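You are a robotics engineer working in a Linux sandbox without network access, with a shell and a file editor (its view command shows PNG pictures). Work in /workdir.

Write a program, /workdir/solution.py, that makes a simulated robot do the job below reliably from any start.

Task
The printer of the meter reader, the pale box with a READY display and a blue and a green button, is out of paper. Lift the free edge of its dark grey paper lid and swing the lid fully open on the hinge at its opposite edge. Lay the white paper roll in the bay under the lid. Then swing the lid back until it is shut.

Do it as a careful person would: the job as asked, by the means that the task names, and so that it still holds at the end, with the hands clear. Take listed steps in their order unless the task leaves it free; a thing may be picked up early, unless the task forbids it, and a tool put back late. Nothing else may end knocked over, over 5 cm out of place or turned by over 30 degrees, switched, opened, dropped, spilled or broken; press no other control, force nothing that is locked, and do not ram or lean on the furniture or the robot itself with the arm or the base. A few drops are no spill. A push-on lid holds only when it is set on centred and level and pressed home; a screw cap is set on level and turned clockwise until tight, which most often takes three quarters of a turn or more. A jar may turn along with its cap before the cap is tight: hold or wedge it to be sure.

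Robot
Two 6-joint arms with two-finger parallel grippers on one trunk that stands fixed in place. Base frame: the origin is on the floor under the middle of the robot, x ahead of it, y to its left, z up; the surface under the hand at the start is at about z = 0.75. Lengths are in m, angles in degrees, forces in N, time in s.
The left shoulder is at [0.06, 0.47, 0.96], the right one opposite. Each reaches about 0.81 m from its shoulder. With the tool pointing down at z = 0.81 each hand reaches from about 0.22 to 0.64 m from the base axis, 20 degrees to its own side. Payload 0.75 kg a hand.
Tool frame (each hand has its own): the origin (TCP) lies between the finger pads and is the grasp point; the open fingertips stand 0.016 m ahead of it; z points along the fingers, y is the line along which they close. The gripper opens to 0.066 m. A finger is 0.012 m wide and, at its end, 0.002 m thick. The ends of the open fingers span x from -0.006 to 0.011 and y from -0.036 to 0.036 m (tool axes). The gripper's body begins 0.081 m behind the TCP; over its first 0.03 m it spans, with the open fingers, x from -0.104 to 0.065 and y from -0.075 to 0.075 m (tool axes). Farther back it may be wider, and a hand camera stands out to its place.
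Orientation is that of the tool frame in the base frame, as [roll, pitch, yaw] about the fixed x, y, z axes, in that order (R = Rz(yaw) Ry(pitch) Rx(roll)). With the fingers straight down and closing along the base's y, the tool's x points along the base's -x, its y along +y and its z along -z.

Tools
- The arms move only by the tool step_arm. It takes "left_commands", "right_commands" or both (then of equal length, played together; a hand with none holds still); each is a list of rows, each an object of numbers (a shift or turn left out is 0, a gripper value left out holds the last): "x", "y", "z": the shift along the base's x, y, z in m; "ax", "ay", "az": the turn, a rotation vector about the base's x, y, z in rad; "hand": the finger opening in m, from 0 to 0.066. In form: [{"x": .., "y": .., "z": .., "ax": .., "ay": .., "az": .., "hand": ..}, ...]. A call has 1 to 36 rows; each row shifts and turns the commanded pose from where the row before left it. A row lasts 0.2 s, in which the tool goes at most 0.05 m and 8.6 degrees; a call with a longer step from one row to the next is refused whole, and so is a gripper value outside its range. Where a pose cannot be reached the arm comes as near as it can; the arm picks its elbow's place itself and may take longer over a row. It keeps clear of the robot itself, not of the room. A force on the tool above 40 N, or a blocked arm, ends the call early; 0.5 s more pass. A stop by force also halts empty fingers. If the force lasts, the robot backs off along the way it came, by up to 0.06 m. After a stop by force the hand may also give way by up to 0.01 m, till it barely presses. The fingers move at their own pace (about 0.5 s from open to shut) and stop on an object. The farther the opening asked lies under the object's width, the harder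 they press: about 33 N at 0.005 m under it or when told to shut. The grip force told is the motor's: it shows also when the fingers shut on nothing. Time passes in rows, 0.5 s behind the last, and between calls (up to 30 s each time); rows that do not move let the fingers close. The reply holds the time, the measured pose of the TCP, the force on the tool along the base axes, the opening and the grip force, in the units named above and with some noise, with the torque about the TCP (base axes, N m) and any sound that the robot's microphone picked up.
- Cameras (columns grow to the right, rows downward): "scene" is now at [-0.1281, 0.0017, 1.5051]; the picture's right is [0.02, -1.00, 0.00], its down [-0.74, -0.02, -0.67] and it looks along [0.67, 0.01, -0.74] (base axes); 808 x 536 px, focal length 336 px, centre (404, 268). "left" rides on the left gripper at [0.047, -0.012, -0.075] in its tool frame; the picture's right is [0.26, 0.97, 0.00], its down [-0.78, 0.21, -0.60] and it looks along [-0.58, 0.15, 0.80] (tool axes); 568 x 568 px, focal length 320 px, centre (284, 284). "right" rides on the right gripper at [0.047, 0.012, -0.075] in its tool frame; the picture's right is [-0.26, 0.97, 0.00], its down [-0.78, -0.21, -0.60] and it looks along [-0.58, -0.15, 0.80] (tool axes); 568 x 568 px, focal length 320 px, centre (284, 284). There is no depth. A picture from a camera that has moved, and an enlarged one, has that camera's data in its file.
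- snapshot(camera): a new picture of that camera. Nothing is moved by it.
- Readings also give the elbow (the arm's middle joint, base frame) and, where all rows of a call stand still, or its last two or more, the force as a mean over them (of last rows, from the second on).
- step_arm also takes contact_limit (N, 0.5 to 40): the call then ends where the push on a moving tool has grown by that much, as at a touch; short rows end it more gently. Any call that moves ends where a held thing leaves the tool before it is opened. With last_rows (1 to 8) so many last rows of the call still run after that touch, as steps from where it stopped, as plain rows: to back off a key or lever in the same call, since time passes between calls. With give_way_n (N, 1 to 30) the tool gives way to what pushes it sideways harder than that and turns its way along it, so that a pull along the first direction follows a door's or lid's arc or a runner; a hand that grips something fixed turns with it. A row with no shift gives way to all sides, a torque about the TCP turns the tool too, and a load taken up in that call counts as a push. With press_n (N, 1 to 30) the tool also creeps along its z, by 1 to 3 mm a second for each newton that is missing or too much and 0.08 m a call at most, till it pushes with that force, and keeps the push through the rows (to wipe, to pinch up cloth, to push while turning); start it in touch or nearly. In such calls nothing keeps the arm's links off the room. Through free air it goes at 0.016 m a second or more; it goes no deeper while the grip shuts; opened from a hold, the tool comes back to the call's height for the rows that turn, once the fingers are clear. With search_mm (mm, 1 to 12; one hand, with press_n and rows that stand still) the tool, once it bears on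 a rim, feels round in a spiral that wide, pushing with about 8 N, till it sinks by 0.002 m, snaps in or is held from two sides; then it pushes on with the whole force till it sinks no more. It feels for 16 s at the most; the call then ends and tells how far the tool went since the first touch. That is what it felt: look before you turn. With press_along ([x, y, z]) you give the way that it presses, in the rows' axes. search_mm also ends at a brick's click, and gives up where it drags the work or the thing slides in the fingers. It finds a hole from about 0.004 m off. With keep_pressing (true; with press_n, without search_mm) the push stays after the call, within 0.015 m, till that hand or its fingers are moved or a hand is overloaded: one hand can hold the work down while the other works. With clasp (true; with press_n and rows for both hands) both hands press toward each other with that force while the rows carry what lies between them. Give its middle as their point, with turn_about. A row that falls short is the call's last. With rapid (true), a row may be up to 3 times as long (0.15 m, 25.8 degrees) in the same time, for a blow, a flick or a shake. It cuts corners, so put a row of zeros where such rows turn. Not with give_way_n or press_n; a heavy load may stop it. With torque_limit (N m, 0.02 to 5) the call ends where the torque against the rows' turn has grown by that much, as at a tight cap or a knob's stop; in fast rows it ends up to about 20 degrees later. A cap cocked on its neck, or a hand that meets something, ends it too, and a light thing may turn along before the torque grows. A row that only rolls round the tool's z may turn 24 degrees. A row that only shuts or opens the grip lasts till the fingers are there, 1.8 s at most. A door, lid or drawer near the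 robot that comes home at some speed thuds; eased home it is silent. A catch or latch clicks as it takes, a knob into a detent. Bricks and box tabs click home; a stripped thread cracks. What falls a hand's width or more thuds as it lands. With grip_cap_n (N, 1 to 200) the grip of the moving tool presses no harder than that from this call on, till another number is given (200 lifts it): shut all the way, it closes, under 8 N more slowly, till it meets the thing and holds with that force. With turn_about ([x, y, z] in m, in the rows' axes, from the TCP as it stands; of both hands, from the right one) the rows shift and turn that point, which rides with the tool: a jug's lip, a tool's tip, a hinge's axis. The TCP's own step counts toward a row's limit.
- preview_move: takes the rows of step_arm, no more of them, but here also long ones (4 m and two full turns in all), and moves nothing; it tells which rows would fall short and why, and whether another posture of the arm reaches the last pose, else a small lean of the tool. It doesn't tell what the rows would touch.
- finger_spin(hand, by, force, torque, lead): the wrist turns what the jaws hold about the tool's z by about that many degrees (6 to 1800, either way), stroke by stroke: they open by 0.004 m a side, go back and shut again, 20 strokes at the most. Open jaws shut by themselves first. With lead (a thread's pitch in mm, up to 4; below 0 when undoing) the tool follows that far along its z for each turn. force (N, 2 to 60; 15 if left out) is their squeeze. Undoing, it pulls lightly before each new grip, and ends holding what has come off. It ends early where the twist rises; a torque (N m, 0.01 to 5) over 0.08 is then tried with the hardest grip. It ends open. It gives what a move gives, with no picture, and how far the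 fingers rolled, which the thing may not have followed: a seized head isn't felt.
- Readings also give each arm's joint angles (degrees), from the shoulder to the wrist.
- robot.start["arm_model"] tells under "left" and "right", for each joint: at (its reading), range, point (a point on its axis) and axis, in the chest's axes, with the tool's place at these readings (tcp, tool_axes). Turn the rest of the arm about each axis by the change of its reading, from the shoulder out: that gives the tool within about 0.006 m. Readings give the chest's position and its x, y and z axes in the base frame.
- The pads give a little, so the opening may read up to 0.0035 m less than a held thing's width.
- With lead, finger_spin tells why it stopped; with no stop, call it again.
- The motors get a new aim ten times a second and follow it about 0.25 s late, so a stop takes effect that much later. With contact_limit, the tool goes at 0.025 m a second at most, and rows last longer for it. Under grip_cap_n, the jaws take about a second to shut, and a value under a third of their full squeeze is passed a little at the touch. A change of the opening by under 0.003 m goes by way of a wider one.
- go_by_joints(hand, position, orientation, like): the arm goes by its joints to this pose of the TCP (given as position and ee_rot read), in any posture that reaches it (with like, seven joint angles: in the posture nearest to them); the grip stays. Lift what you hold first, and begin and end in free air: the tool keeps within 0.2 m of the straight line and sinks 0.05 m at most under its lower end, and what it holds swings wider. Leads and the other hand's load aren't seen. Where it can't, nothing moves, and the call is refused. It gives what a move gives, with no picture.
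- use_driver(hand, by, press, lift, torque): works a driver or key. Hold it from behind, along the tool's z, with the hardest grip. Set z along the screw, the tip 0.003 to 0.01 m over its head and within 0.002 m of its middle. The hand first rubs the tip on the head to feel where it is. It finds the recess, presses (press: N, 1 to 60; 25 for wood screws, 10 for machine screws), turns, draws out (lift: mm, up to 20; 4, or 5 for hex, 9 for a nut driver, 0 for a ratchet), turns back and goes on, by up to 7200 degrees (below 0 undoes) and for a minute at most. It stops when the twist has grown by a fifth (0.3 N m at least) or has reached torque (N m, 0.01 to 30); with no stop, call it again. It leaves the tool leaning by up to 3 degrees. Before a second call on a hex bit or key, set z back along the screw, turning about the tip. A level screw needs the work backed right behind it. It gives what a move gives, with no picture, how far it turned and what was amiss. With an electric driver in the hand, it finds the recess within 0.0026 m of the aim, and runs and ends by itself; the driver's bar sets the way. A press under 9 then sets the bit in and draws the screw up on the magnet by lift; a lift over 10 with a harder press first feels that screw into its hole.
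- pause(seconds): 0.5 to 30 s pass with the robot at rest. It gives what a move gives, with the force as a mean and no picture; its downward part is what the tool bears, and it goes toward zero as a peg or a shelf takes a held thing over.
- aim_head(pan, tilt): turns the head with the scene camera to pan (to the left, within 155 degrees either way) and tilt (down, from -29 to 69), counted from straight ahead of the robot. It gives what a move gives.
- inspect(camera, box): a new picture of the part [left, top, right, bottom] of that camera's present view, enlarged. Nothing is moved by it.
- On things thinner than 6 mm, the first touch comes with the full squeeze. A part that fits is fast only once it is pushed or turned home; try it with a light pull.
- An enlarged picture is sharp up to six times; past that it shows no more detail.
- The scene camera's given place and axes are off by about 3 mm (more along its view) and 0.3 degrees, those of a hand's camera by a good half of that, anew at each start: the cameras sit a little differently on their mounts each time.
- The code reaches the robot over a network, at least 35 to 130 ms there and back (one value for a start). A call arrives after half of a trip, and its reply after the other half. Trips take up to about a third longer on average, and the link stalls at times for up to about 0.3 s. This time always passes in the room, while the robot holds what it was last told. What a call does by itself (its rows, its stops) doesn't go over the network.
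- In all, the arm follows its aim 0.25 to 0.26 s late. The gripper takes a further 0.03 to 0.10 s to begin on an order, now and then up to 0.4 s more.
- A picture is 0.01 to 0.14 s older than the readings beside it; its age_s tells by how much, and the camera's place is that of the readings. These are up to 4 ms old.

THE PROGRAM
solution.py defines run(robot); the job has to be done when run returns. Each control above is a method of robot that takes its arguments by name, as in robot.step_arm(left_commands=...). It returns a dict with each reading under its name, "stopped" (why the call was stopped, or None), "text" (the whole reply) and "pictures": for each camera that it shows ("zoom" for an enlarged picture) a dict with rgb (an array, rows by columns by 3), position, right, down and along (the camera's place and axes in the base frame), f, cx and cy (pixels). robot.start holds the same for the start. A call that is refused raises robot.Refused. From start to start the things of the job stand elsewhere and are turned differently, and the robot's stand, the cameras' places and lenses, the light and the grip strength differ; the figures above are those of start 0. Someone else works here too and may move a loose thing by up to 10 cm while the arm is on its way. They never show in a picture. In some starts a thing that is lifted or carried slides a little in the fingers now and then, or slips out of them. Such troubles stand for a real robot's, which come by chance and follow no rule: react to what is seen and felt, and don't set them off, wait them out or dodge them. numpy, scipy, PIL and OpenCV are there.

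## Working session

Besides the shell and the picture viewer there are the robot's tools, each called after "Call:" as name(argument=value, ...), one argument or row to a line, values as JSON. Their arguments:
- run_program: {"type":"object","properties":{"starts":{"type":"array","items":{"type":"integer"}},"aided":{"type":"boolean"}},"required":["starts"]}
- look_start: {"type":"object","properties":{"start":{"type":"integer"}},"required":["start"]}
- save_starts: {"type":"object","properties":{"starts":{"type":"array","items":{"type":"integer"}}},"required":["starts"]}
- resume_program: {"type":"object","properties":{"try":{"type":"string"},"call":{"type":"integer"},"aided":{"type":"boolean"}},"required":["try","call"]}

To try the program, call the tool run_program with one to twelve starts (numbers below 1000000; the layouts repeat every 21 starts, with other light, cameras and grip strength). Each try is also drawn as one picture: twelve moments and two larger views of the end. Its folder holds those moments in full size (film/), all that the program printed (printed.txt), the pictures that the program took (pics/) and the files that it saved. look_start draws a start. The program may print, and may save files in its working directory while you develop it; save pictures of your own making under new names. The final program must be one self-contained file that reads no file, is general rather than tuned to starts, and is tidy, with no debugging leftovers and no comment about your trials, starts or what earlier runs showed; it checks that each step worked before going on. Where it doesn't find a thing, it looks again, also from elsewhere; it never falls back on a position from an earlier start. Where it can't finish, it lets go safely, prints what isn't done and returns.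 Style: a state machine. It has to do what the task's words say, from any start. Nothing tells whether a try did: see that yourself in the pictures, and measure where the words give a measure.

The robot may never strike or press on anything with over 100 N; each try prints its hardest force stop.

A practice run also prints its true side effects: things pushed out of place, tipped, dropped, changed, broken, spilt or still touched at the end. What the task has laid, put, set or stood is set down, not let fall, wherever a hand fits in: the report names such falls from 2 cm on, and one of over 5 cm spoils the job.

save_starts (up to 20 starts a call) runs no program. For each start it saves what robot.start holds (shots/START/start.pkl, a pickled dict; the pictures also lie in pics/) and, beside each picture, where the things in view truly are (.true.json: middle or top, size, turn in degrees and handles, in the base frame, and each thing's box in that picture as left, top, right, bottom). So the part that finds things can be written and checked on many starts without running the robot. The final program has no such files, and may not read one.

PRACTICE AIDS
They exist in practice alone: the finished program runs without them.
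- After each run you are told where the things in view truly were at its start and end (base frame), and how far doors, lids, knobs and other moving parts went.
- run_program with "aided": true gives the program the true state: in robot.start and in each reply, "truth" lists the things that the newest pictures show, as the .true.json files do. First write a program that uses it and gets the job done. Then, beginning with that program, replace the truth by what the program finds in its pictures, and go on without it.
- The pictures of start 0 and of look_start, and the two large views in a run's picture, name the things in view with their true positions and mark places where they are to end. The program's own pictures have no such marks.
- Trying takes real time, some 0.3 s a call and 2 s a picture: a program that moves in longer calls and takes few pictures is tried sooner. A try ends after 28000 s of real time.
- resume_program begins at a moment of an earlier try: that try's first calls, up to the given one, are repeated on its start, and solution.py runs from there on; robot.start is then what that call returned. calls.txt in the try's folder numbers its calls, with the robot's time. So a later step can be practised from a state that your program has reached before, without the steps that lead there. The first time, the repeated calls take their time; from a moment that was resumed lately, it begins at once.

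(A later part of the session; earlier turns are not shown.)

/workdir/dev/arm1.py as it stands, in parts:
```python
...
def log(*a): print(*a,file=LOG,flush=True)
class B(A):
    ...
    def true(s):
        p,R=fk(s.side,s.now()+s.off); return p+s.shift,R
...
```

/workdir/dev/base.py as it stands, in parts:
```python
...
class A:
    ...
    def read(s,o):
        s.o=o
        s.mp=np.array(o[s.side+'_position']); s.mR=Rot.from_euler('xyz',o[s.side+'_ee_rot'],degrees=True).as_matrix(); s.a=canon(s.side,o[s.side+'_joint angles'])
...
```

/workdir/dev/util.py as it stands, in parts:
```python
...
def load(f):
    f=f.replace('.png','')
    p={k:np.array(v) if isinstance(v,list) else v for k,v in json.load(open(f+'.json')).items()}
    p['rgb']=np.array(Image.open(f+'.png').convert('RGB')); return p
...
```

View /workdir/pics/a.png

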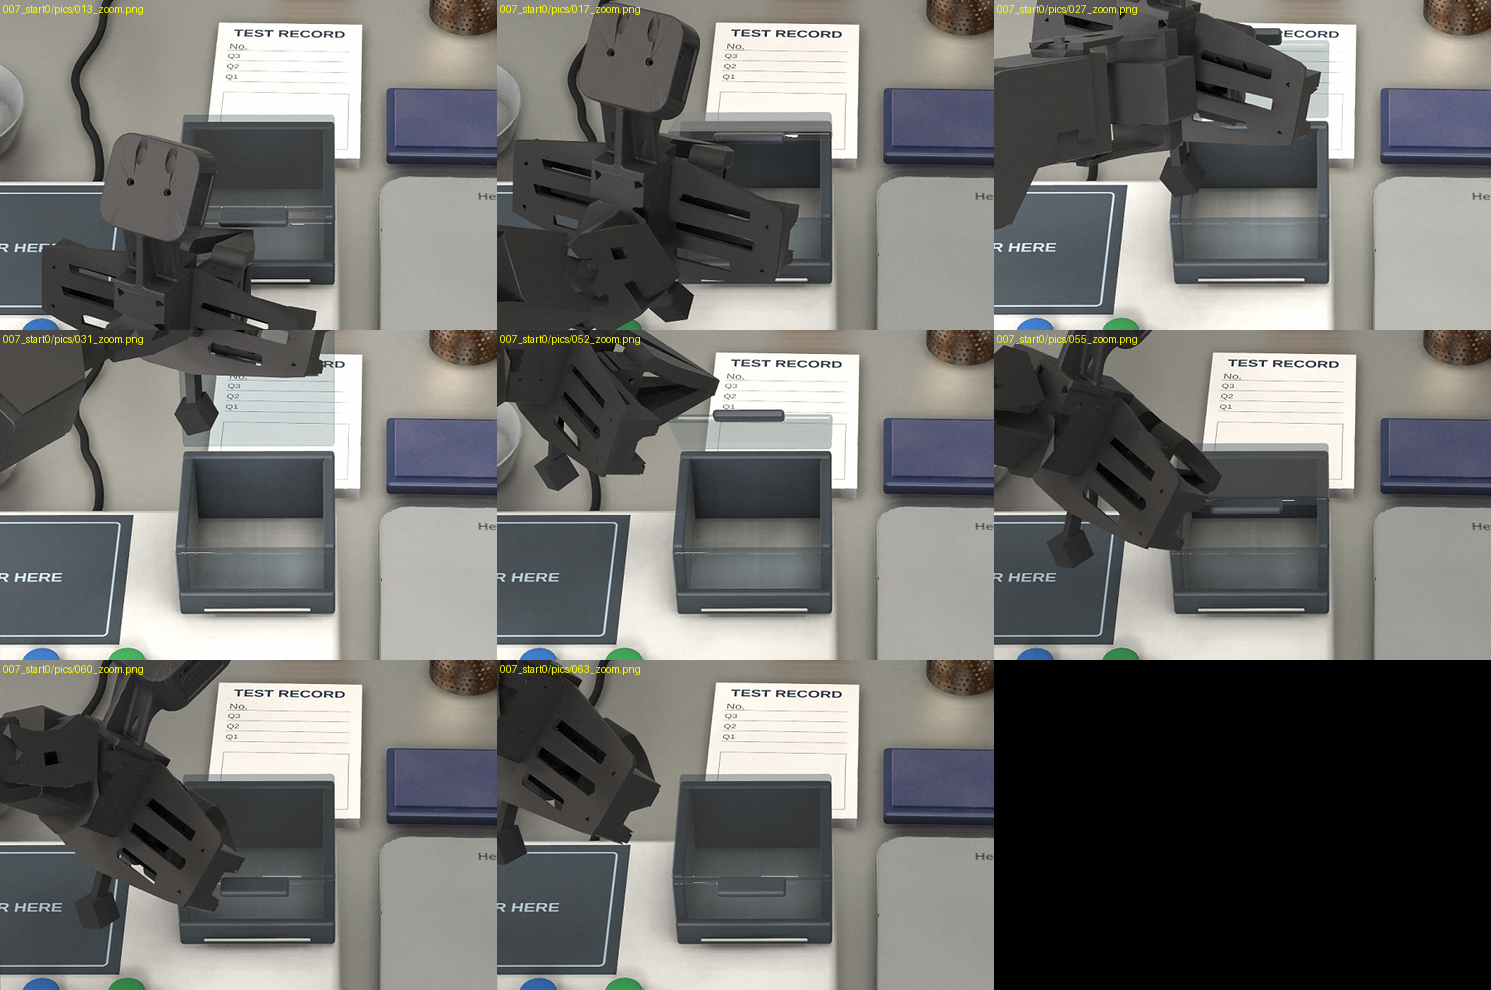

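```bash
mkdir -p /workdir/src; cd /workdir/src; cat > p1_geometry.py <<'EOF'
"""Load the paper roll into the printer of the meter reader.

A state machine finds the reader, calibrates the arm on it, opens the lid, lays
the roll in the bay parallel to the hinge and shuts the lid. Every step is
checked in a picture before the next one begins. Lengths are in m, angles in
degrees, rotation vectors in rad.
"""
from collections import Counter, namedtuple

import cv2
import numpy as np
from scipy.ndimage import gaussian_filter, gaussian_filter1d, map_coordinates
from scipy.optimize import least_squares
from scipy.spatial.transform import Rotation

X, Y, Z = np.eye(3)


# ------------------------------------------------------------------ geometry

def turn(vector):
    return Rotation.from_rotvec(vector).as_matrix()


def turn_vector(matrix):
    return Rotation.from_matrix(matrix).as_rotvec()


def rot_y(angle):
    c, s = np.cos(np.radians(angle)), np.sin(np.radians(angle))
    return np.array([[c, 0, s], [0, 1, 0], [-s, 0, c]])


def rot_z(angle):
    c, s = np.cos(np.radians(angle)), np.sin(np.radians(angle))
    return np.array([[c, -s, 0], [s, c, 0], [0, 0, 1]])


def unit(v):
    return v / (np.linalg.norm(v, axis=-1, keepdims=True) + 1e-12)


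def bearing(v):
    return np.degrees(np.arctan2(v[1], v[0]))


def corners(low, high):
    return np.array(np.meshgrid(*zip(low, high))).reshape(3, -1).T


def pointing(heading, tilt, roll=0):
    """Axes of a tool that leans by tilt from straight down toward heading."""
    return rot_z(heading) @ rot_y(180 - tilt) @ rot_z(roll)


class Pose:
    """A frame: its origin p and its axes, the columns of R."""

    def __init__(self, p=(0, 0, 0), R=np.eye(3)):
        self.p, self.R = np.array(p, float), R

    def __call__(self, points):
        return np.asarray(points) @ self.R.T + self.p

    def __matmul__(self, other):
        return Pose(self(other.p), self.R @ other.R)

    def inverse(self):
        return Pose(-self.p @ self.R, self.R.T)

    def shifted(self, by):
        return Pose(self.p + by, self.R)

    def nudged(self, x, pivot):
        """Shifted by x[:3] and turned by x[3:] about the pivot."""
        R = turn(x[3:])
        return Pose(pivot + R @ (self.p - pivot) + x[:3], R @ self.R)

    def steps_to(self, other, length, angle):
        """Evenly spaced poses on the straight way to another one."""
        shift, spin = other.p - self.p, turn_vector(other.R @ self.R.T)
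        n = int(np.ceil(max(np.linalg.norm(shift) / length,
                            np.linalg.norm(spin) / angle, 1e-6)))
        return [Pose(self.p + shift * k / n, turn(spin * k / n) @ self.R)
                for k in range(1, n + 1)]


# -------------------------------------------------------------------- shapes
# The reader's frame lies in the middle of the bay's floor: x points to the
# hinge, y along it toward the buttons, z up. The roll's x is its axis.

TABLE_Z = 0.75
BODY = (-0.122, -0.050, -0.030), (0.052, 0.280, 0.0)
KEYS = (-0.106, 0.063, 0.0), (-0.082, 0.137, 0.013)
HOUSING = (-0.0449, -0.0463, 0.0), (0.047, 0.0463, 0.052)
BAY = (-0.042, -0.040, 0.0), (0.040, 0.040, 0.052)
PAD = -0.0704, 0.0440, 0.0823, 0.2716
PAD_LINE = -0.0633, 0.0369, 0.0902, 0.2635
DISPLAY = -0.1111, -0.0811, 0.1580, 0.2678
BUTTONS = np.array([[-0.094, 0.075, 0.0104], [-0.094, 0.125, 0.0104]])  # green, blue
BUTTON_RADIUS = 0.0108
HINGE = np.array([0.047, 0.0, 0.055])
PLATE = (-0.094, -0.047, -0.003), (0.0, 0.047, 0.003)  # in the lid's frame
TAB = (-0.107, -0.020, -0.003), (-0.094, 0.020, 0.003)
LID_OPEN = 105
ROLL_LENGTH, ROLL_RADIUS, CORE_RADIUS = 0.057, 0.021, 0.006
DECK = (-1.0, -1.0, 0.0), (0.18, 1.0, 0.835)  # the robot's own, in the base frame

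WIDE = 0.066
TIP = np.array([0.003, 0.0, 0.016])
FINGER = np.array([  # sections: z, least x, greatest x, thickness
    [0.0163, -0.0017, 0.008, 0.0015], [-0.038, -0.013, 0.021, 0.0215],
    [-0.055, -0.016, 0.032, 0.022], [-0.081, -0.016, 0.032, 0.022]])
HAND = [((-0.030, -0.075, -0.111), (0.035, 0.075, -0.081)),  # rail
        ((-0.104, -0.025, -0.111), (0.065, 0.025, -0.081)),  # bracket
        ((0.035, -0.028, -0.095), (0.065, 0.028, -0.060))]   # camera


def lid_frame(angle):
    return Pose(HINGE, rot_y(angle))


def finger_points(gap, side, count=12):
    """Points along the four long edges of a finger, in the tool's frame."""
    z = np.linspace(FINGER[0, 0], FINGER[-1, 0], count)
    low, high, thick = (np.interp(-z, -FINGER[:, 0], FINGER[:, k]) for k in (1, 2, 3))
    return np.vstack([np.c_[x, side * (gap / 2 + t), z]
                      for x in (low, high) for t in (0 * thick, thick)])


def hand_points(gap):
    return np.vstack([finger_points(gap, 1), finger_points(gap, -1)]
                     + [corners(*box) for box in HAND])


def roll_points():
    a = np.linspace(0, 2 * np.pi, 24, endpoint=False)
    return np.vstack([np.c_[0 * a + x, ROLL_RADIUS * np.cos(a), ROLL_RADIUS * np.sin(a)]
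                      for x in (-ROLL_LENGTH / 2, 0, ROLL_LENGTH / 2)])


def box_distance(points, box):
    """How far the nearest point is from the box; below zero inside it."""
    out = np.maximum(np.array(box[0]) - points, points - np.array(box[1]))
    return (np.linalg.norm(np.maximum(out, 0), axis=1) + np.minimum(out.max(1), 0)).min()


# An edge model has a row for each sample: place, direction, brighter side.

def line_edge(a, b, count, bright):
    a, b = np.array(a, float), np.array(b, float)
    places = a + (b - a) * np.linspace(0.08, 0.92, count)[:, None]
    return np.c_[places, np.tile(np.r_[unit(b - a), bright], (count, 1))]


def patch_edges(x0, x1, y0, y1, counts, sign=1):
    z = 0.0005
    return [line_edge((x0, y0, z), (x0, y1, z), counts[0], -sign * X),
            line_edge((x1, y0, z), (x1, y1, z), counts[0], sign * X),
            line_edge((x0, y0, z), (x1, y0, z), counts[1], -sign * Y),
            line_edge((x0, y1, z), (x1, y1, z), counts[1], sign * Y)]


def reader_edges(eye):
    edges = patch_edges(*PAD, (30, 22)) + patch_edges(*DISPLAY, (14, 5))
    for sign in (1, -1):
        outline = PAD_LINE + sign * 0.00114 * np.array([1, -1, 1, -1])
        edges += patch_edges(*outline, (14, 10), sign)
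    (front, right, _), (back, left, _) = HOUSING
    if eye[0] < -0.06:
        edges.append(line_edge((front, right, 0), (front, left, 0), 24, -X))
    if eye[1] > 0.06:
        edges.append(line_edge((front, left, 0), (back, left, 0), 24, Y))
    for centre in BUTTONS:
        for angle in bearing(centre - eye) + np.linspace(-80, 80, 13):
            out = rot_z(angle) @ X
            edges.append(np.r_[centre + BUTTON_RADIUS * out, np.cross(Z, out), out])
    return np.vstack(edges)


def roll_edges(eye):
    facing = np.arctan2(eye[2], eye[1])
    half = np.arccos(ROLL_RADIUS / max(np.hypot(eye[1], eye[2]), 1.1 * ROLL_RADIUS))
    end = ROLL_LENGTH / 2 * X
    edges = []
    for side in (-1, 1):
        out = turn((facing + side * half) * X) @ Y
        edges.append(line_edge(ROLL_RADIUS * out - end, ROLL_RADIUS * out + end, 20, -out))
        for angle in facing + np.linspace(-0.85, 0.85, 18) * half:
            out = turn(angle * X) @ Y
            edges.append(np.r_[side * end + ROLL_RADIUS * out, np.cross(X, out), -side * X])
        if unit(eye - side * end)[0] * side > 0.25:
            for angle in np.linspace(0, 2 * np.pi, 12, endpoint=False):
                out = turn(angle * X) @ Y
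                edges.append(np.r_[side * end + CORE_RADIUS * out, np.cross(X, out), out])
    return np.vstack(edges)


def open_finger_edges():
    edges = []
    for side in (-1, 1):
        y = side * WIDE / 2
        edges += [line_edge((0.008, y, 0.0163), (-0.0017, y, 0.0163), 8, Z),
                  line_edge((-0.0017, y, 0.0163), (-0.010, y, -0.025), 16, -X),
                  line_edge((0.0081, side * 0.0345, 0.0163), (0.0175, side * 0.049, -0.025),
                            16, X)]
    return np.vstack(edges)


EOF
cat > p2_vision.py <<'EOF'
# -------------------------------------------------------------------- vision

Fit = namedtuple("Fit", "x pose covariance count share")
Sight = namedtuple("Sight", "joints pose covariance")
PIVOT = 0.09 * Z  # where the fingers are, in a hand camera's frame


def camera_pose(picture):
    return Pose(picture["position"], np.c_[picture["right"], picture["down"], picture["along"]])


class View:
    """A picture, the pose of its camera and the pixels that are not to be used."""

    def __init__(self, picture, pose=None):
        self.rgb = np.asarray(picture["rgb"])
        self.pose = pose or camera_pose(picture)
        self.f, self.centre = picture["f"], np.array([picture["cx"], picture["cy"]])
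        self.size = np.array(self.rgb.shape[1::-1])
        self.red = gaussian_filter(self.rgb[..., 0].astype("f4"), 0.7)
        self.light = np.log(gaussian_filter(self.rgb.mean(2, dtype="f4"), 0.7) + 8)
        self.hidden = np.zeros(self.red.shape, "u1")

    def pixels(self, local):
        """Pixels of points given in the camera's frame."""
        return self.centre + self.f * local[..., :2] / np.maximum(local[..., 2:], 0.005)

    def project(self, points):
        return self.pixels(self.pose.inverse()(points))

    def hit(self, pixel, z):
        ray = self.pose.R @ np.r_[(pixel - self.centre) / self.f, 1]
        return self.pose.p + ray * (z - self.pose.p[2]) / ray[2]

    def hide(self, points, margin=6):
        outline = cv2.convexHull(self.project(points).astype("i4"))
        cv2.fillPoly(self.hidden, [outline], 1)
        cv2.polylines(self.hidden, [outline], True, 1, 2 * margin)

    def shows(self, pixels):
        column, row = np.moveaxis(np.clip(pixels, 0, self.size - 1).astype(int), -1, 0)
        inside = ((pixels > 3) & (pixels < self.size - 3)).all(-1)
        return inside & (self.hidden[row, column] == 0)


def sample(image, pixels):
    return map_coordinates(image, np.moveaxis(pixels[..., ::-1] - 0.5, -1, 0),
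                           order=1, mode="nearest")


def fit_edges(view, edges, place, sigma, reach):
    """Fit an edge model to the picture; None if too little of it is in view.

    place(x) is the model's pose in the camera's frame. Its parameters x lie
    about zero by sigma, and the edges within reach pixels of where they are.
    """
    sigma = np.array(sigma)
    prior = 0.25 * np.eye(len(sigma))
    u = np.zeros(len(sigma))

    def pixels(at, toward=0):
        return view.pixels(place(at * sigma)(edges[:, :3] + 1e-4 * toward))

    for stage, span in enumerate((int(reach), 4, 3)):
        here = pixels(u)
        along = unit(pixels(u, edges[:, 3:6]) - here)
        across = along[:, ::-1] * [1, -1]
        across *= np.sign(((pixels(u, edges[:, 6:]) - here) * across).sum(1))[:, None]
        seen = view.shows(here)
        if seen.sum() < 20:
            return None
        slope = np.stack([((pixels(u + 0.01 * e) - here) * across).sum(1)[seen] * 100
                          for e in np.eye(len(u))], 1)
        offsets = np.arange(-span - 1, span + 1.01, 0.5)
        probes = here[seen, None] + offsets[:, None] * across[seen, None]
        profile = np.mean([sample(view.red, probes + k * along[seen, None])
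                           for k in (-1.5, 0, 1.5)], 0)
        rise, offsets = profile[:, 2:] - profile[:, :-2], offsets[1:-1]
        if stage == 0:
            u = coarse_search(rise, slope, span)
            continue
        found, strong = nearest_rise(rise, offsets, span)
        step = 0 * u
        for scale in (1.5, 1, 0.7, 0.5, 0.5):
            weighted = slope.T * strong / (1 + ((slope @ step - found) / scale) ** 2)
            information = weighted @ slope + prior
            step = np.linalg.solve(information, weighted @ found - prior @ u)
        u = u + step
    good = strong & (np.abs(slope @ step - found) < 1)
    covariance = 0.25 * np.linalg.inv(information) * np.outer(sigma, sigma)
    return Fit(u * sigma, place(u * sigma), covariance, good.sum(), good.mean())


def coarse_search(rise, slope, span):
    """The parameters that put the most samples on a rise, by a population search."""
    random = np.random.default_rng(0)
    response = np.tanh(np.maximum(rise, 0) / 8)
    rows = np.arange(len(rise))
    trials = random.normal(size=(1500, slope.shape[1]))
    for blur in np.geomspace(max(span / 2, 2), 1.2, 10):
        smooth = gaussian_filter1d(response, blur, axis=1, mode="constant")
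        columns = np.clip(np.rint(2 * (trials @ slope.T + span)), 0, rise.shape[1] - 1)
        score = smooth[rows, columns.astype(int)].sum(1) - 0.3 * (trials ** 2).sum(1)
        best = trials[np.argsort(-score)[:60]]
        a, b, c = best[random.integers(60, size=(3, 900))]
        trials = np.vstack([best, a + 0.6 * (b - c)])
    return trials[0]


def nearest_rise(rise, offsets, span):
    """For each profile, where its steepest rise near the middle is, and if it is clear."""
    rows = np.arange(len(rise))
    k = (rise * np.exp(-2 * (offsets / span) ** 2))[:, 1:-1].argmax(1) + 1
    for _ in range(2):
        uphill = np.argmax([rise[rows, k + d] for d in (-1, 0, 1)], 0) - 1
        k = np.clip(k + uphill, 1, len(offsets) - 2)
    a, b, c = (rise[rows, k + d] for d in (-1, 0, 1))
    fraction = np.clip(0.5 * (a - c) / np.minimum(a - 2 * b + c, -1e-6), -1, 1)
    return offsets[k] + 0.5 * fraction, b > 3


def button_pairs(view, z):
    """Pixels of a green and a blue spot that match the buttons, and the pose they imply."""
    red, green, blue = np.moveaxis(np.log(cv2.GaussianBlur(view.rgb.astype("f4"), (0, 0), 0.8)
                                          + 12), 2, 0)
    spots = []
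    for mask in (green - np.maximum(red, blue) > 0.2,
                 (blue - red > 0.5) & (blue - green > 0.13) & (blue > 4)):
        _, _, stats, middles = cv2.connectedComponentsWithStats(mask.astype("u1"))
        spots.append([])
        for area, pixel in zip(stats[1:, cv2.CC_STAT_AREA], middles[1:] + 0.5):
            point = view.hit(pixel, z + BUTTONS[0, 2])
            depth = view.pose.inverse()(point)[2]
            if depth > 0 and 0.3 < area / np.pi * (depth / view.f / BUTTON_RADIUS) ** 2 < 3:
                spots[-1].append((pixel, point))
    spacing = np.linalg.norm(BUTTONS[1] - BUTTONS[0])
    for green_pixel, a in spots[0]:
        for blue_pixel, b in spots[1]:
            if 0.7 < np.linalg.norm(b - a) / spacing < 1.4:
                R = rot_z(bearing(b - a) - 90)
                yield np.array([green_pixel, blue_pixel]), Pose((a + b) / 2 - R @ BUTTONS.mean(0), R)


def fit_standing_reader(view, guess):
    """The reader's pose in an enlarged scene picture, or None."""
    to_camera = view.pose.inverse()
    for shift, spin, reach in ((0.003, 0.05, 36), (0.001, 0.01, 8)):
        fit = fit_edges(
            view, reader_edges(guess.inverse()(view.pose.p)),
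            lambda x: to_camera @ guess.nudged(x, guess(BUTTONS[1])),
            [shift, shift, 0.003, 0.005, 0.005, spin], reach)
        if fit is None:
            return None
        guess = view.pose @ fit.pose
    return guess if fit.share > 0.4 else None


def fit_near_reader(view, expected):
    """The best fit of the reader in a hand camera's picture, or None."""
    to_camera = view.pose.inverse()
    guesses = [to_camera @ expected]
    for pixels, pose in button_pairs(view, expected.p[2]):
        def misfit(x):
            place = to_camera.nudged(x[:6], PIVOT) @ expected.nudged(
                np.r_[x[6:8], 0, 0, 0, x[8]], expected(BUTTONS[0]))
            return np.r_[(view.pixels(place(BUTTONS - 0.003 * Z)) - pixels).ravel() / 1.5,
                         x[:3] / 0.005, x[3:6] / 0.05, x[6:8] / 0.01, x[8] / 0.03]

        x = least_squares(misfit, np.zeros(9), x_scale=0.01).x
        guesses += [to_camera @ pose, to_camera.nudged(x[:6], PIVOT) @ expected.nudged(
            np.r_[x[6:8], 0, 0, 0, x[8]], expected(BUTTONS[0]))]
    fits = []
    for guess in guesses:
        for shift, spin, reach in ((0.005, 0.02, 24), (0.003, 0.015, 5)):
            fit = fit_edges(view, reader_edges(guess.inverse().p),
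                            lambda x: guess.nudged(x, PIVOT), [shift] * 3 + [spin] * 3, reach)
            if fit is None:
                break
            guess = fit.pose
        if fit and fit.share > 0.6 and fit.count > 60:
            fits.append(fit)
    return max(fits, key=lambda fit: fit.count * fit.share ** 2, default=None)


def lid_angle(view, reader):
    """The angle at which the outline of the lid's dark tab shows best, and how well."""
    angles = np.arange(-4, LID_OPEN + 5, 0.2)
    scores = []
    for angle in angles:
        pixels = view.project((reader @ lid_frame(angle))(corners(*TAB)))
        a = cv2.convexHull(pixels.astype("f4"))[:, 0]
        side = np.roll(a, -1, 0) - a
        out = unit(side[:, ::-1] * [1, -1])
        out *= np.sign(((a - a.mean(0)) * out).sum(1))[:, None]
        on = a + side * np.linspace(0.1, 0.9, 12)[:, None, None]
        step = sample(view.light, on + 2 * out) - sample(view.light, on - 2 * out)
        scores.append(np.average(np.tanh(step / 0.15).mean(0),
                                 weights=np.linalg.norm(side, axis=1)))
    scores = gaussian_filter1d(scores, 1.5)
    return angles[scores.argmax()], scores.max()


def roll_candidates(view, centres, count):
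    """Poses of a lying roll at these centres whose barrel stands out most, with scores."""
    centres = centres[view.shows(view.project(centres))]
    if not len(centres):
        return []
    spread, half, step = np.linspace(-0.7, 0.7, 5), ROLL_LENGTH / 2, 0.004
    arc = ROLL_RADIUS * np.c_[np.sin(1.4 * spread), np.cos(1.4 * spread)]
    sides = [np.c_[half * spread, s * ROLL_RADIUS + 0 * spread, 0 * spread] for s in (-1, 1)]
    sides += [np.c_[s * half + 0 * spread, arc] for s in (-1, 1)]
    outward = step * np.array([-Y, Y, -X, X])[:, None]
    probes = np.array([sides - outward, sides + outward])
    yaws = np.arange(0, 180, 12)
    scores = []
    for yaw in yaws:
        axis = rot_z(yaw) @ X
        across = unit(np.cross(view.pose.p - centres, axis))
        axes = np.stack([0 * across + axis, across, np.cross(axis, across)], 1)
        pixels = view.project(centres + np.einsum("abck,nkj->abcnj", probes, axes))
        inner, outer = sample(view.light, pixels)
        contrast = np.where(view.shows(pixels).all(0), np.tanh((inner - outer) / 0.12), 0.3)
        by_side = np.sort(contrast.mean(1), 0)
        rough = np.abs(np.diff(inner[:2], axis=1)).mean((0, 1))
        scores.append(by_side.mean(0) + 0.3 * by_side[:2].mean(0) - 1.5 * rough)
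    scores, found = np.array(scores), []
    for _ in range(count):
        i, k = np.unravel_index(scores.argmax(), scores.shape)
        found.append((scores[i, k], Pose(centres[k], rot_z(yaws[i]))))
        scores[:, np.linalg.norm(centres - centres[k], axis=1) < 0.03] = -9
    return found


def fit_roll(view, guess, sigma):
    """The pose of the roll near a guess, which is off by sigma along and about its axes."""
    to_camera = view.pose.inverse()
    for scale in (1, 0.5):
        reach = 4 + 2.5 * scale * max(sigma[:3]) * view.f / to_camera(guess.p)[2]
        fit = fit_edges(view, roll_edges(guess.inverse()(view.pose.p)),
                        lambda x: to_camera @ guess @ Pose(x[:3], turn(np.r_[0, x[3:]])),
                        scale * np.array(sigma), reach)
        if fit is None:
            return None
        guess = view.pose @ fit.pose
    return fit._replace(pose=guess)


EOF
cat > t1.py <<'EOF'
exec(open('p1_geometry.py').read()+open('p2_vision.py').read())
import pickle,json,glob,time
np.set_printoptions(precision=3,suppress=True,linewidth=170)
g=np.array(np.meshgrid(np.arange(.17,.75,.006),np.arange(-.5,.7,.006),[.771])).reshape(3,-1).T
for st in range(40):
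    o=pickle.load(open(f'../shots/{st}/start.pkl','rb')); v=View(o['pictures']['scene'])
    T={t['name']:t for f in glob.glob(f'../shots/{st}/pics/*scene.true.json') for t in json.load(open(f))['things']}
    t=time.time(); C=roll_candidates(v,g,3); t=time.time()-t
    c=np.array(T['printer paper roll']['centre'])
    print(st,'%.1fs'%t,[(round(float(s),2),int(np.linalg.norm(p.p-c)*1e3)) for s,p in C],int((bearing(C[0][1].R[:,0])-T['printer paper roll']['yaw']+90)%180-90),[(p.p.round(3).tolist()[:2],int(bearing(p.R[:,0]))) for _,p in button_pairs(v,.78)],'print button' in T)
EOF
python3 t1.py
```

```text
0 1.6s [(1.26, 5), (0.95, 473), (0.92, 364)] 0 [([0.618, 0.061], 0)] True
1 1.6s [(1.16, 7), (1.02, 623), (0.97, 232)] -2 [([0.617, 0.068], 0)] True
2 1.6s [(1.13, 2), (1.07, 606), (0.89, 489)] 7 [([0.62, 0.062], 0)] True
3 1.6s [(1.19, 5), (1.09, 561), (1.0, 454)] 3 [([0.618, 0.068], -1)] True
4 1.6s [(1.18, 8), (0.94, 320), (0.93, 619)] -6 [([0.625, 0.061], 0)] True
5 1.6s [(1.19, 8), (0.94, 541), (0.93, 503)] -1 [([0.622, 0.062], 0)] True
6 1.6s [(1.14, 8), (1.07, 564), (1.02, 456)] 2 [([0.612, 0.117], 0)] True
7 1.5s [(1.04, 688), (1.02, 599), (0.95, 3)] -67 [([0.625, 0.064], 1)] True
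8 1.5s [(1.18, 516), (1.09, 3), (1.03, 449)] 87 [([0.615, 0.066], 0)] True
9 1.5s [(1.22, 5), (1.03, 476), (0.94, 327)] -2 [([0.619, 0.066], 0)] True
10 1.5s [(1.16, 3), (1.08, 463), (0.94, 345)] -3 [([0.614, 0.059], 0)] True
11 1.5s [(1.15, 8), (1.04, 436), (0.91, 322)] -4 [([0.625, 0.072], 0)] True
12 1.6s [(1.16, 7), (0.97, 384), (0.97, 443)] 0 [([0.619, 0.07], -1)] True
13 1.4s [(0.95, 363), (0.91, 368), (0.83, 451)] 86 [([0.391, 0.477], 43)] True
14 1.5s [(1.18, 11), (1.04, 649), (0.99, 553)] -6 [([0.603, 0.065], 0)] True
15 1.5s [(1.2, 6), (0.97, 485), (0.86, 553)] -3 [([0.611, 0.065], 0)] True
16 1.5s [(1.14, 10), (0.98, 312), (0.96, 507)] 5 [([0.606, 0.068], 0)] True
17 1.5s [(1.2, 6), (1.04, 640), (1.0, 540)] -2 [([0.618, 0.061], 0)] True
18 1.5s [(1.24, 9), (0.84, 374), (0.84, 470)] 2 [([0.607, 0.105], 0)] True
19 1.5s [(1.25, 2), (0.94, 333), (0.92, 285)] -2 [([0.616, 0.165], 0)] True
20 1.5s [(1.24, 8), (0.95, 522), (0.92, 535)] 6 [([0.627, 0.121], 0)] True
21 1.5s [(1.24, 8), (0.92, 453), (0.89, 570)] 1 [([0.619, 0.071], 0)] True
22 1.5s [(0.93, 231), (0.92, 641), (0.9, 185)] 82 [([0.621, 0.062], -1)] True
23 1.5s [(1.04, 2), (0.99, 608), (0.98, 486)] -5 [([0.623, 0.072], 0)] True
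24 1.5s [(1.24, 4), (1.07, 565), (1.02, 453)] 3 [([0.614, 0.069], 0)] True
25 1.5s [(1.12, 2), (0.96, 452), (0.91, 312)] 6 [([0.616, 0.064], 0)] True
26 1.5s [(1.21, 12), (0.93, 548), (0.91, 447)] -1 [([0.605, 0.053], -1)] True
27 1.5s [(1.21, 10), (0.93, 486), (0.88, 407)] 2 [([0.63, 0.111], 0)] True
28 1.5s [(1.21, 4), (0.99, 600), (0.94, 570)] 5 [([0.62, 0.056], 0)] True
29 1.5s [(1.09, 3), (0.96, 283), (0.92, 207)] 3 [([0.74, -0.288], -87), ([0.615, 0.066], 0)] True
30 1.5s [(1.27, 8), (1.01, 478), (0.93, 316)] -2 [([0.609, 0.061], 0)] True
31 1.6s [(1.24, 3), (0.87, 286), (0.86, 445)] -3 [([0.622, 0.062], 0)] True
32 1.5s [(1.15, 1), (0.98, 436), (0.9, 240)] -4 [([0.617, 0.061], 0)] True
33 1.6s [(1.22, 7), (1.04, 577), (0.92, 439)] 0 [([0.617, 0.068], 0)] True
34 1.6s [(0.86, 364), (0.83, 445), (0.81, 451)] -82 [([0.389, 0.483], 46)] True
35 1.6s [(1.17, 5), (1.01, 385), (0.97, 557)] -6 [([0.613, 0.066], 0)] True
36 1.6s [(1.23, 6), (1.01, 311), (1.01, 426)] -3 [([0.605, 0.059], -3)] True
37 1.6s [(1.06, 6), (0.88, 543), (0.86, 371)] 5 [([0.624, 0.071], 0)] True
38 1.6s [(1.17, 1), (1.03, 536), (0.94, 403)] -2 [([0.615, 0.059], 0)] True
39 1.5s [(1.28, 7), (1.04, 498), (1.0, 407)] 2 [([0.607, 0.111], 0)] True
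```

```bash
cd /workdir/src; python3 - <<'EOF'
s=open('p2_vision.py').read()
a=s.index('def roll_candidates'); b=s.index('def fit_roll')
s=s[:a]+'''def roll_candidates(view, centres, count):
    """Poses of a lying roll at these centres that look most like it, with their scores.

    The barrel is brighter than what is around it and even along its length.
    """
    centres = centres[view.shows(view.project(centres))]
    if not len(centres):
        return []
    spread, half = np.linspace(-0.7, 0.7, 5), ROLL_LENGTH / 2
    arc = ROLL_RADIUS * np.c_[np.sin(1.4 * spread), np.cos(1.4 * spread)]
    sides = [np.c_[half * spread, s * ROLL_RADIUS + 0 * spread, 0 * spread] for s in (-1, 1)]
    sides += [np.c_[s * half + 0 * spread, arc] for s in (-1, 1)]
    outward = 0.0055 * np.array([-Y, Y, -X, X])[:, None]
    barrel = [np.c_[half * spread, np.tile(point, (5, 1))] for point in 0.8 * arc[[0, 1, 3, 4]]]
    probes = np.array([sides - outward, sides + outward, barrel])
    yaws = np.arange(0, 180, 12)
    scores = []
    for yaw in yaws:
        axis = rot_z(yaw) @ X
        across = unit(np.cross(view.pose.p - centres, axis))
        axes = np.stack([0 * across + axis, across, np.cross(axis, across)], 1)
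        pixels = view.project(centres + np.einsum("abck,nkj->abcnj", probes, axes))
        inner, outer, middle = sample(view.light, pixels)
        shown = view.shows(pixels)
        contrast = np.where(shown[0] & shown[1], np.tanh((inner - outer) / 0.12), 0.5)
        by_side = np.sort(contrast.mean(1), 0)
        rough = (np.abs(np.diff(middle, axis=1)) * shown[2, :, 1:] * shown[2, :, :-1])
        scores.append(by_side.mean(0) + 0.3 * by_side[:2].mean(0) - 8 * rough.mean((0, 1)))
    scores, found = np.array(scores), []
    for _ in range(count):
        i, k = np.unravel_index(scores.argmax(), scores.shape)
        found.append((scores[i, k], Pose(centres[k], rot_z(yaws[i]))))
        scores[:, np.linalg.norm(centres - centres[k], axis=1) < 0.03] = -9
    return found


'''+s[b:]
open('p2_vision.py','w').write(s)
s=open('t1.py').read()
s=s.replace("    t=time.time(); C","    v.hide(corners((0,-.6,.835),(.18,.6,.835)),3)\n    t=time.time(); C").replace(""",[(p.p.round(3).tolist()[:2],int(bearing(p.R[:,0]))) for _,p in button_pairs(v,.78)],'print button' in T)""",",end='\\n' if st%2 else '   |  ')")
open('t1.py','w').write(s)
EOF
python3 t1.py
```

```text
0 2.1s [(1.15, 5), (0.89, 448), (0.79, 473)] 0   |  1 2.1s [(1.15, 7), (0.82, 550), (0.81, 562)] -2
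2 2.1s [(1.06, 606), (0.98, 2), (0.83, 465)] 19   |  3 2.0s [(1.16, 5), (1.07, 561), (0.91, 454)] 3
4 2.0s [(1.19, 8), (0.92, 524), (0.91, 623)] -6   |  5 2.1s [(1.21, 8), (0.92, 420), (0.9, 507)] -1
6 2.0s [(1.17, 2), (1.02, 568), (1.0, 456)] 2   |  7 2.0s [(1.02, 3), (0.95, 688), (0.95, 599)] 5
8 2.0s [(1.09, 3), (0.99, 516), (0.88, 451)] 3   |  9 2.0s [(1.19, 6), (0.92, 476), (0.82, 453)] -2
10 2.0s [(1.12, 3), (0.92, 437), (0.9, 463)] 9   |  11 2.0s [(1.13, 8), (0.95, 436), (0.81, 417)] -4
12 2.0s [(1.16, 13), (0.92, 447), (0.82, 472)] 0   |  13 1.8s [(0.86, 451), (0.82, 363), (0.81, 474)] 14
14 2.0s [(1.02, 649), (0.95, 13), (0.91, 549)] 18   |  15 2.0s [(0.84, 548), (0.82, 6), (0.66, 410)] 21
16 2.0s [(1.03, 638), (1.01, 10), (0.95, 527)] -19   |  17 2.0s [(1.05, 1), (1.0, 640), (0.91, 540)] -2
18 2.0s [(1.18, 9), (0.88, 374), (0.81, 400)] 2   |  19 2.0s [(1.09, 2), (0.91, 285), (0.83, 147)] -2
20 2.0s [(1.28, 8), (1.01, 622), (0.9, 535)] 6   |  21 2.1s [(1.09, 8), (0.83, 570), (0.83, 443)] 1
22 2.1s [(0.98, 3), (0.89, 560), (0.85, 641)] -2   |  23 2.1s [(1.01, 608), (0.94, 8), (0.9, 469)] 19
24 2.1s [(1.13, 4), (1.04, 565), (0.95, 453)] -9   |  25 2.1s [(1.16, 2), (0.82, 503), (0.82, 523)] 6
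26 2.1s [(1.23, 8), (1.03, 598), (0.86, 477)] -1   |  27 2.1s [(1.18, 10), (0.95, 456), (0.88, 486)] 2
28 2.1s [(1.11, 4), (1.0, 692), (0.93, 579)] -7   |  29 2.1s [(1.13, 3), (0.86, 437), (0.72, 105)] 3
30 2.1s [(1.18, 8), (0.96, 478), (0.83, 456)] -2   |  31 2.0s [(1.12, 3), (0.88, 445), (0.82, 325)] -3
32 2.0s [(1.2, 1), (0.94, 436), (0.77, 132)] -4   |  33 2.1s [(1.09, 7), (0.97, 577), (0.83, 447)] 0
34 2.1s [(0.81, 445), (0.8, 260), (0.75, 467)] 14   |  35 2.0s [(0.96, 5), (0.9, 557), (0.87, 534)] 6
36 2.1s [(1.05, 5), (0.93, 658), (0.88, 548)] -3   |  37 2.1s [(1.04, 9), (0.86, 543), (0.67, 497)] 5
38 2.1s [(1.11, 1), (0.93, 536), (0.88, 512)] -2   |  39 2.0s [(1.21, 7), (0.98, 389), (0.97, 498)] 2
```

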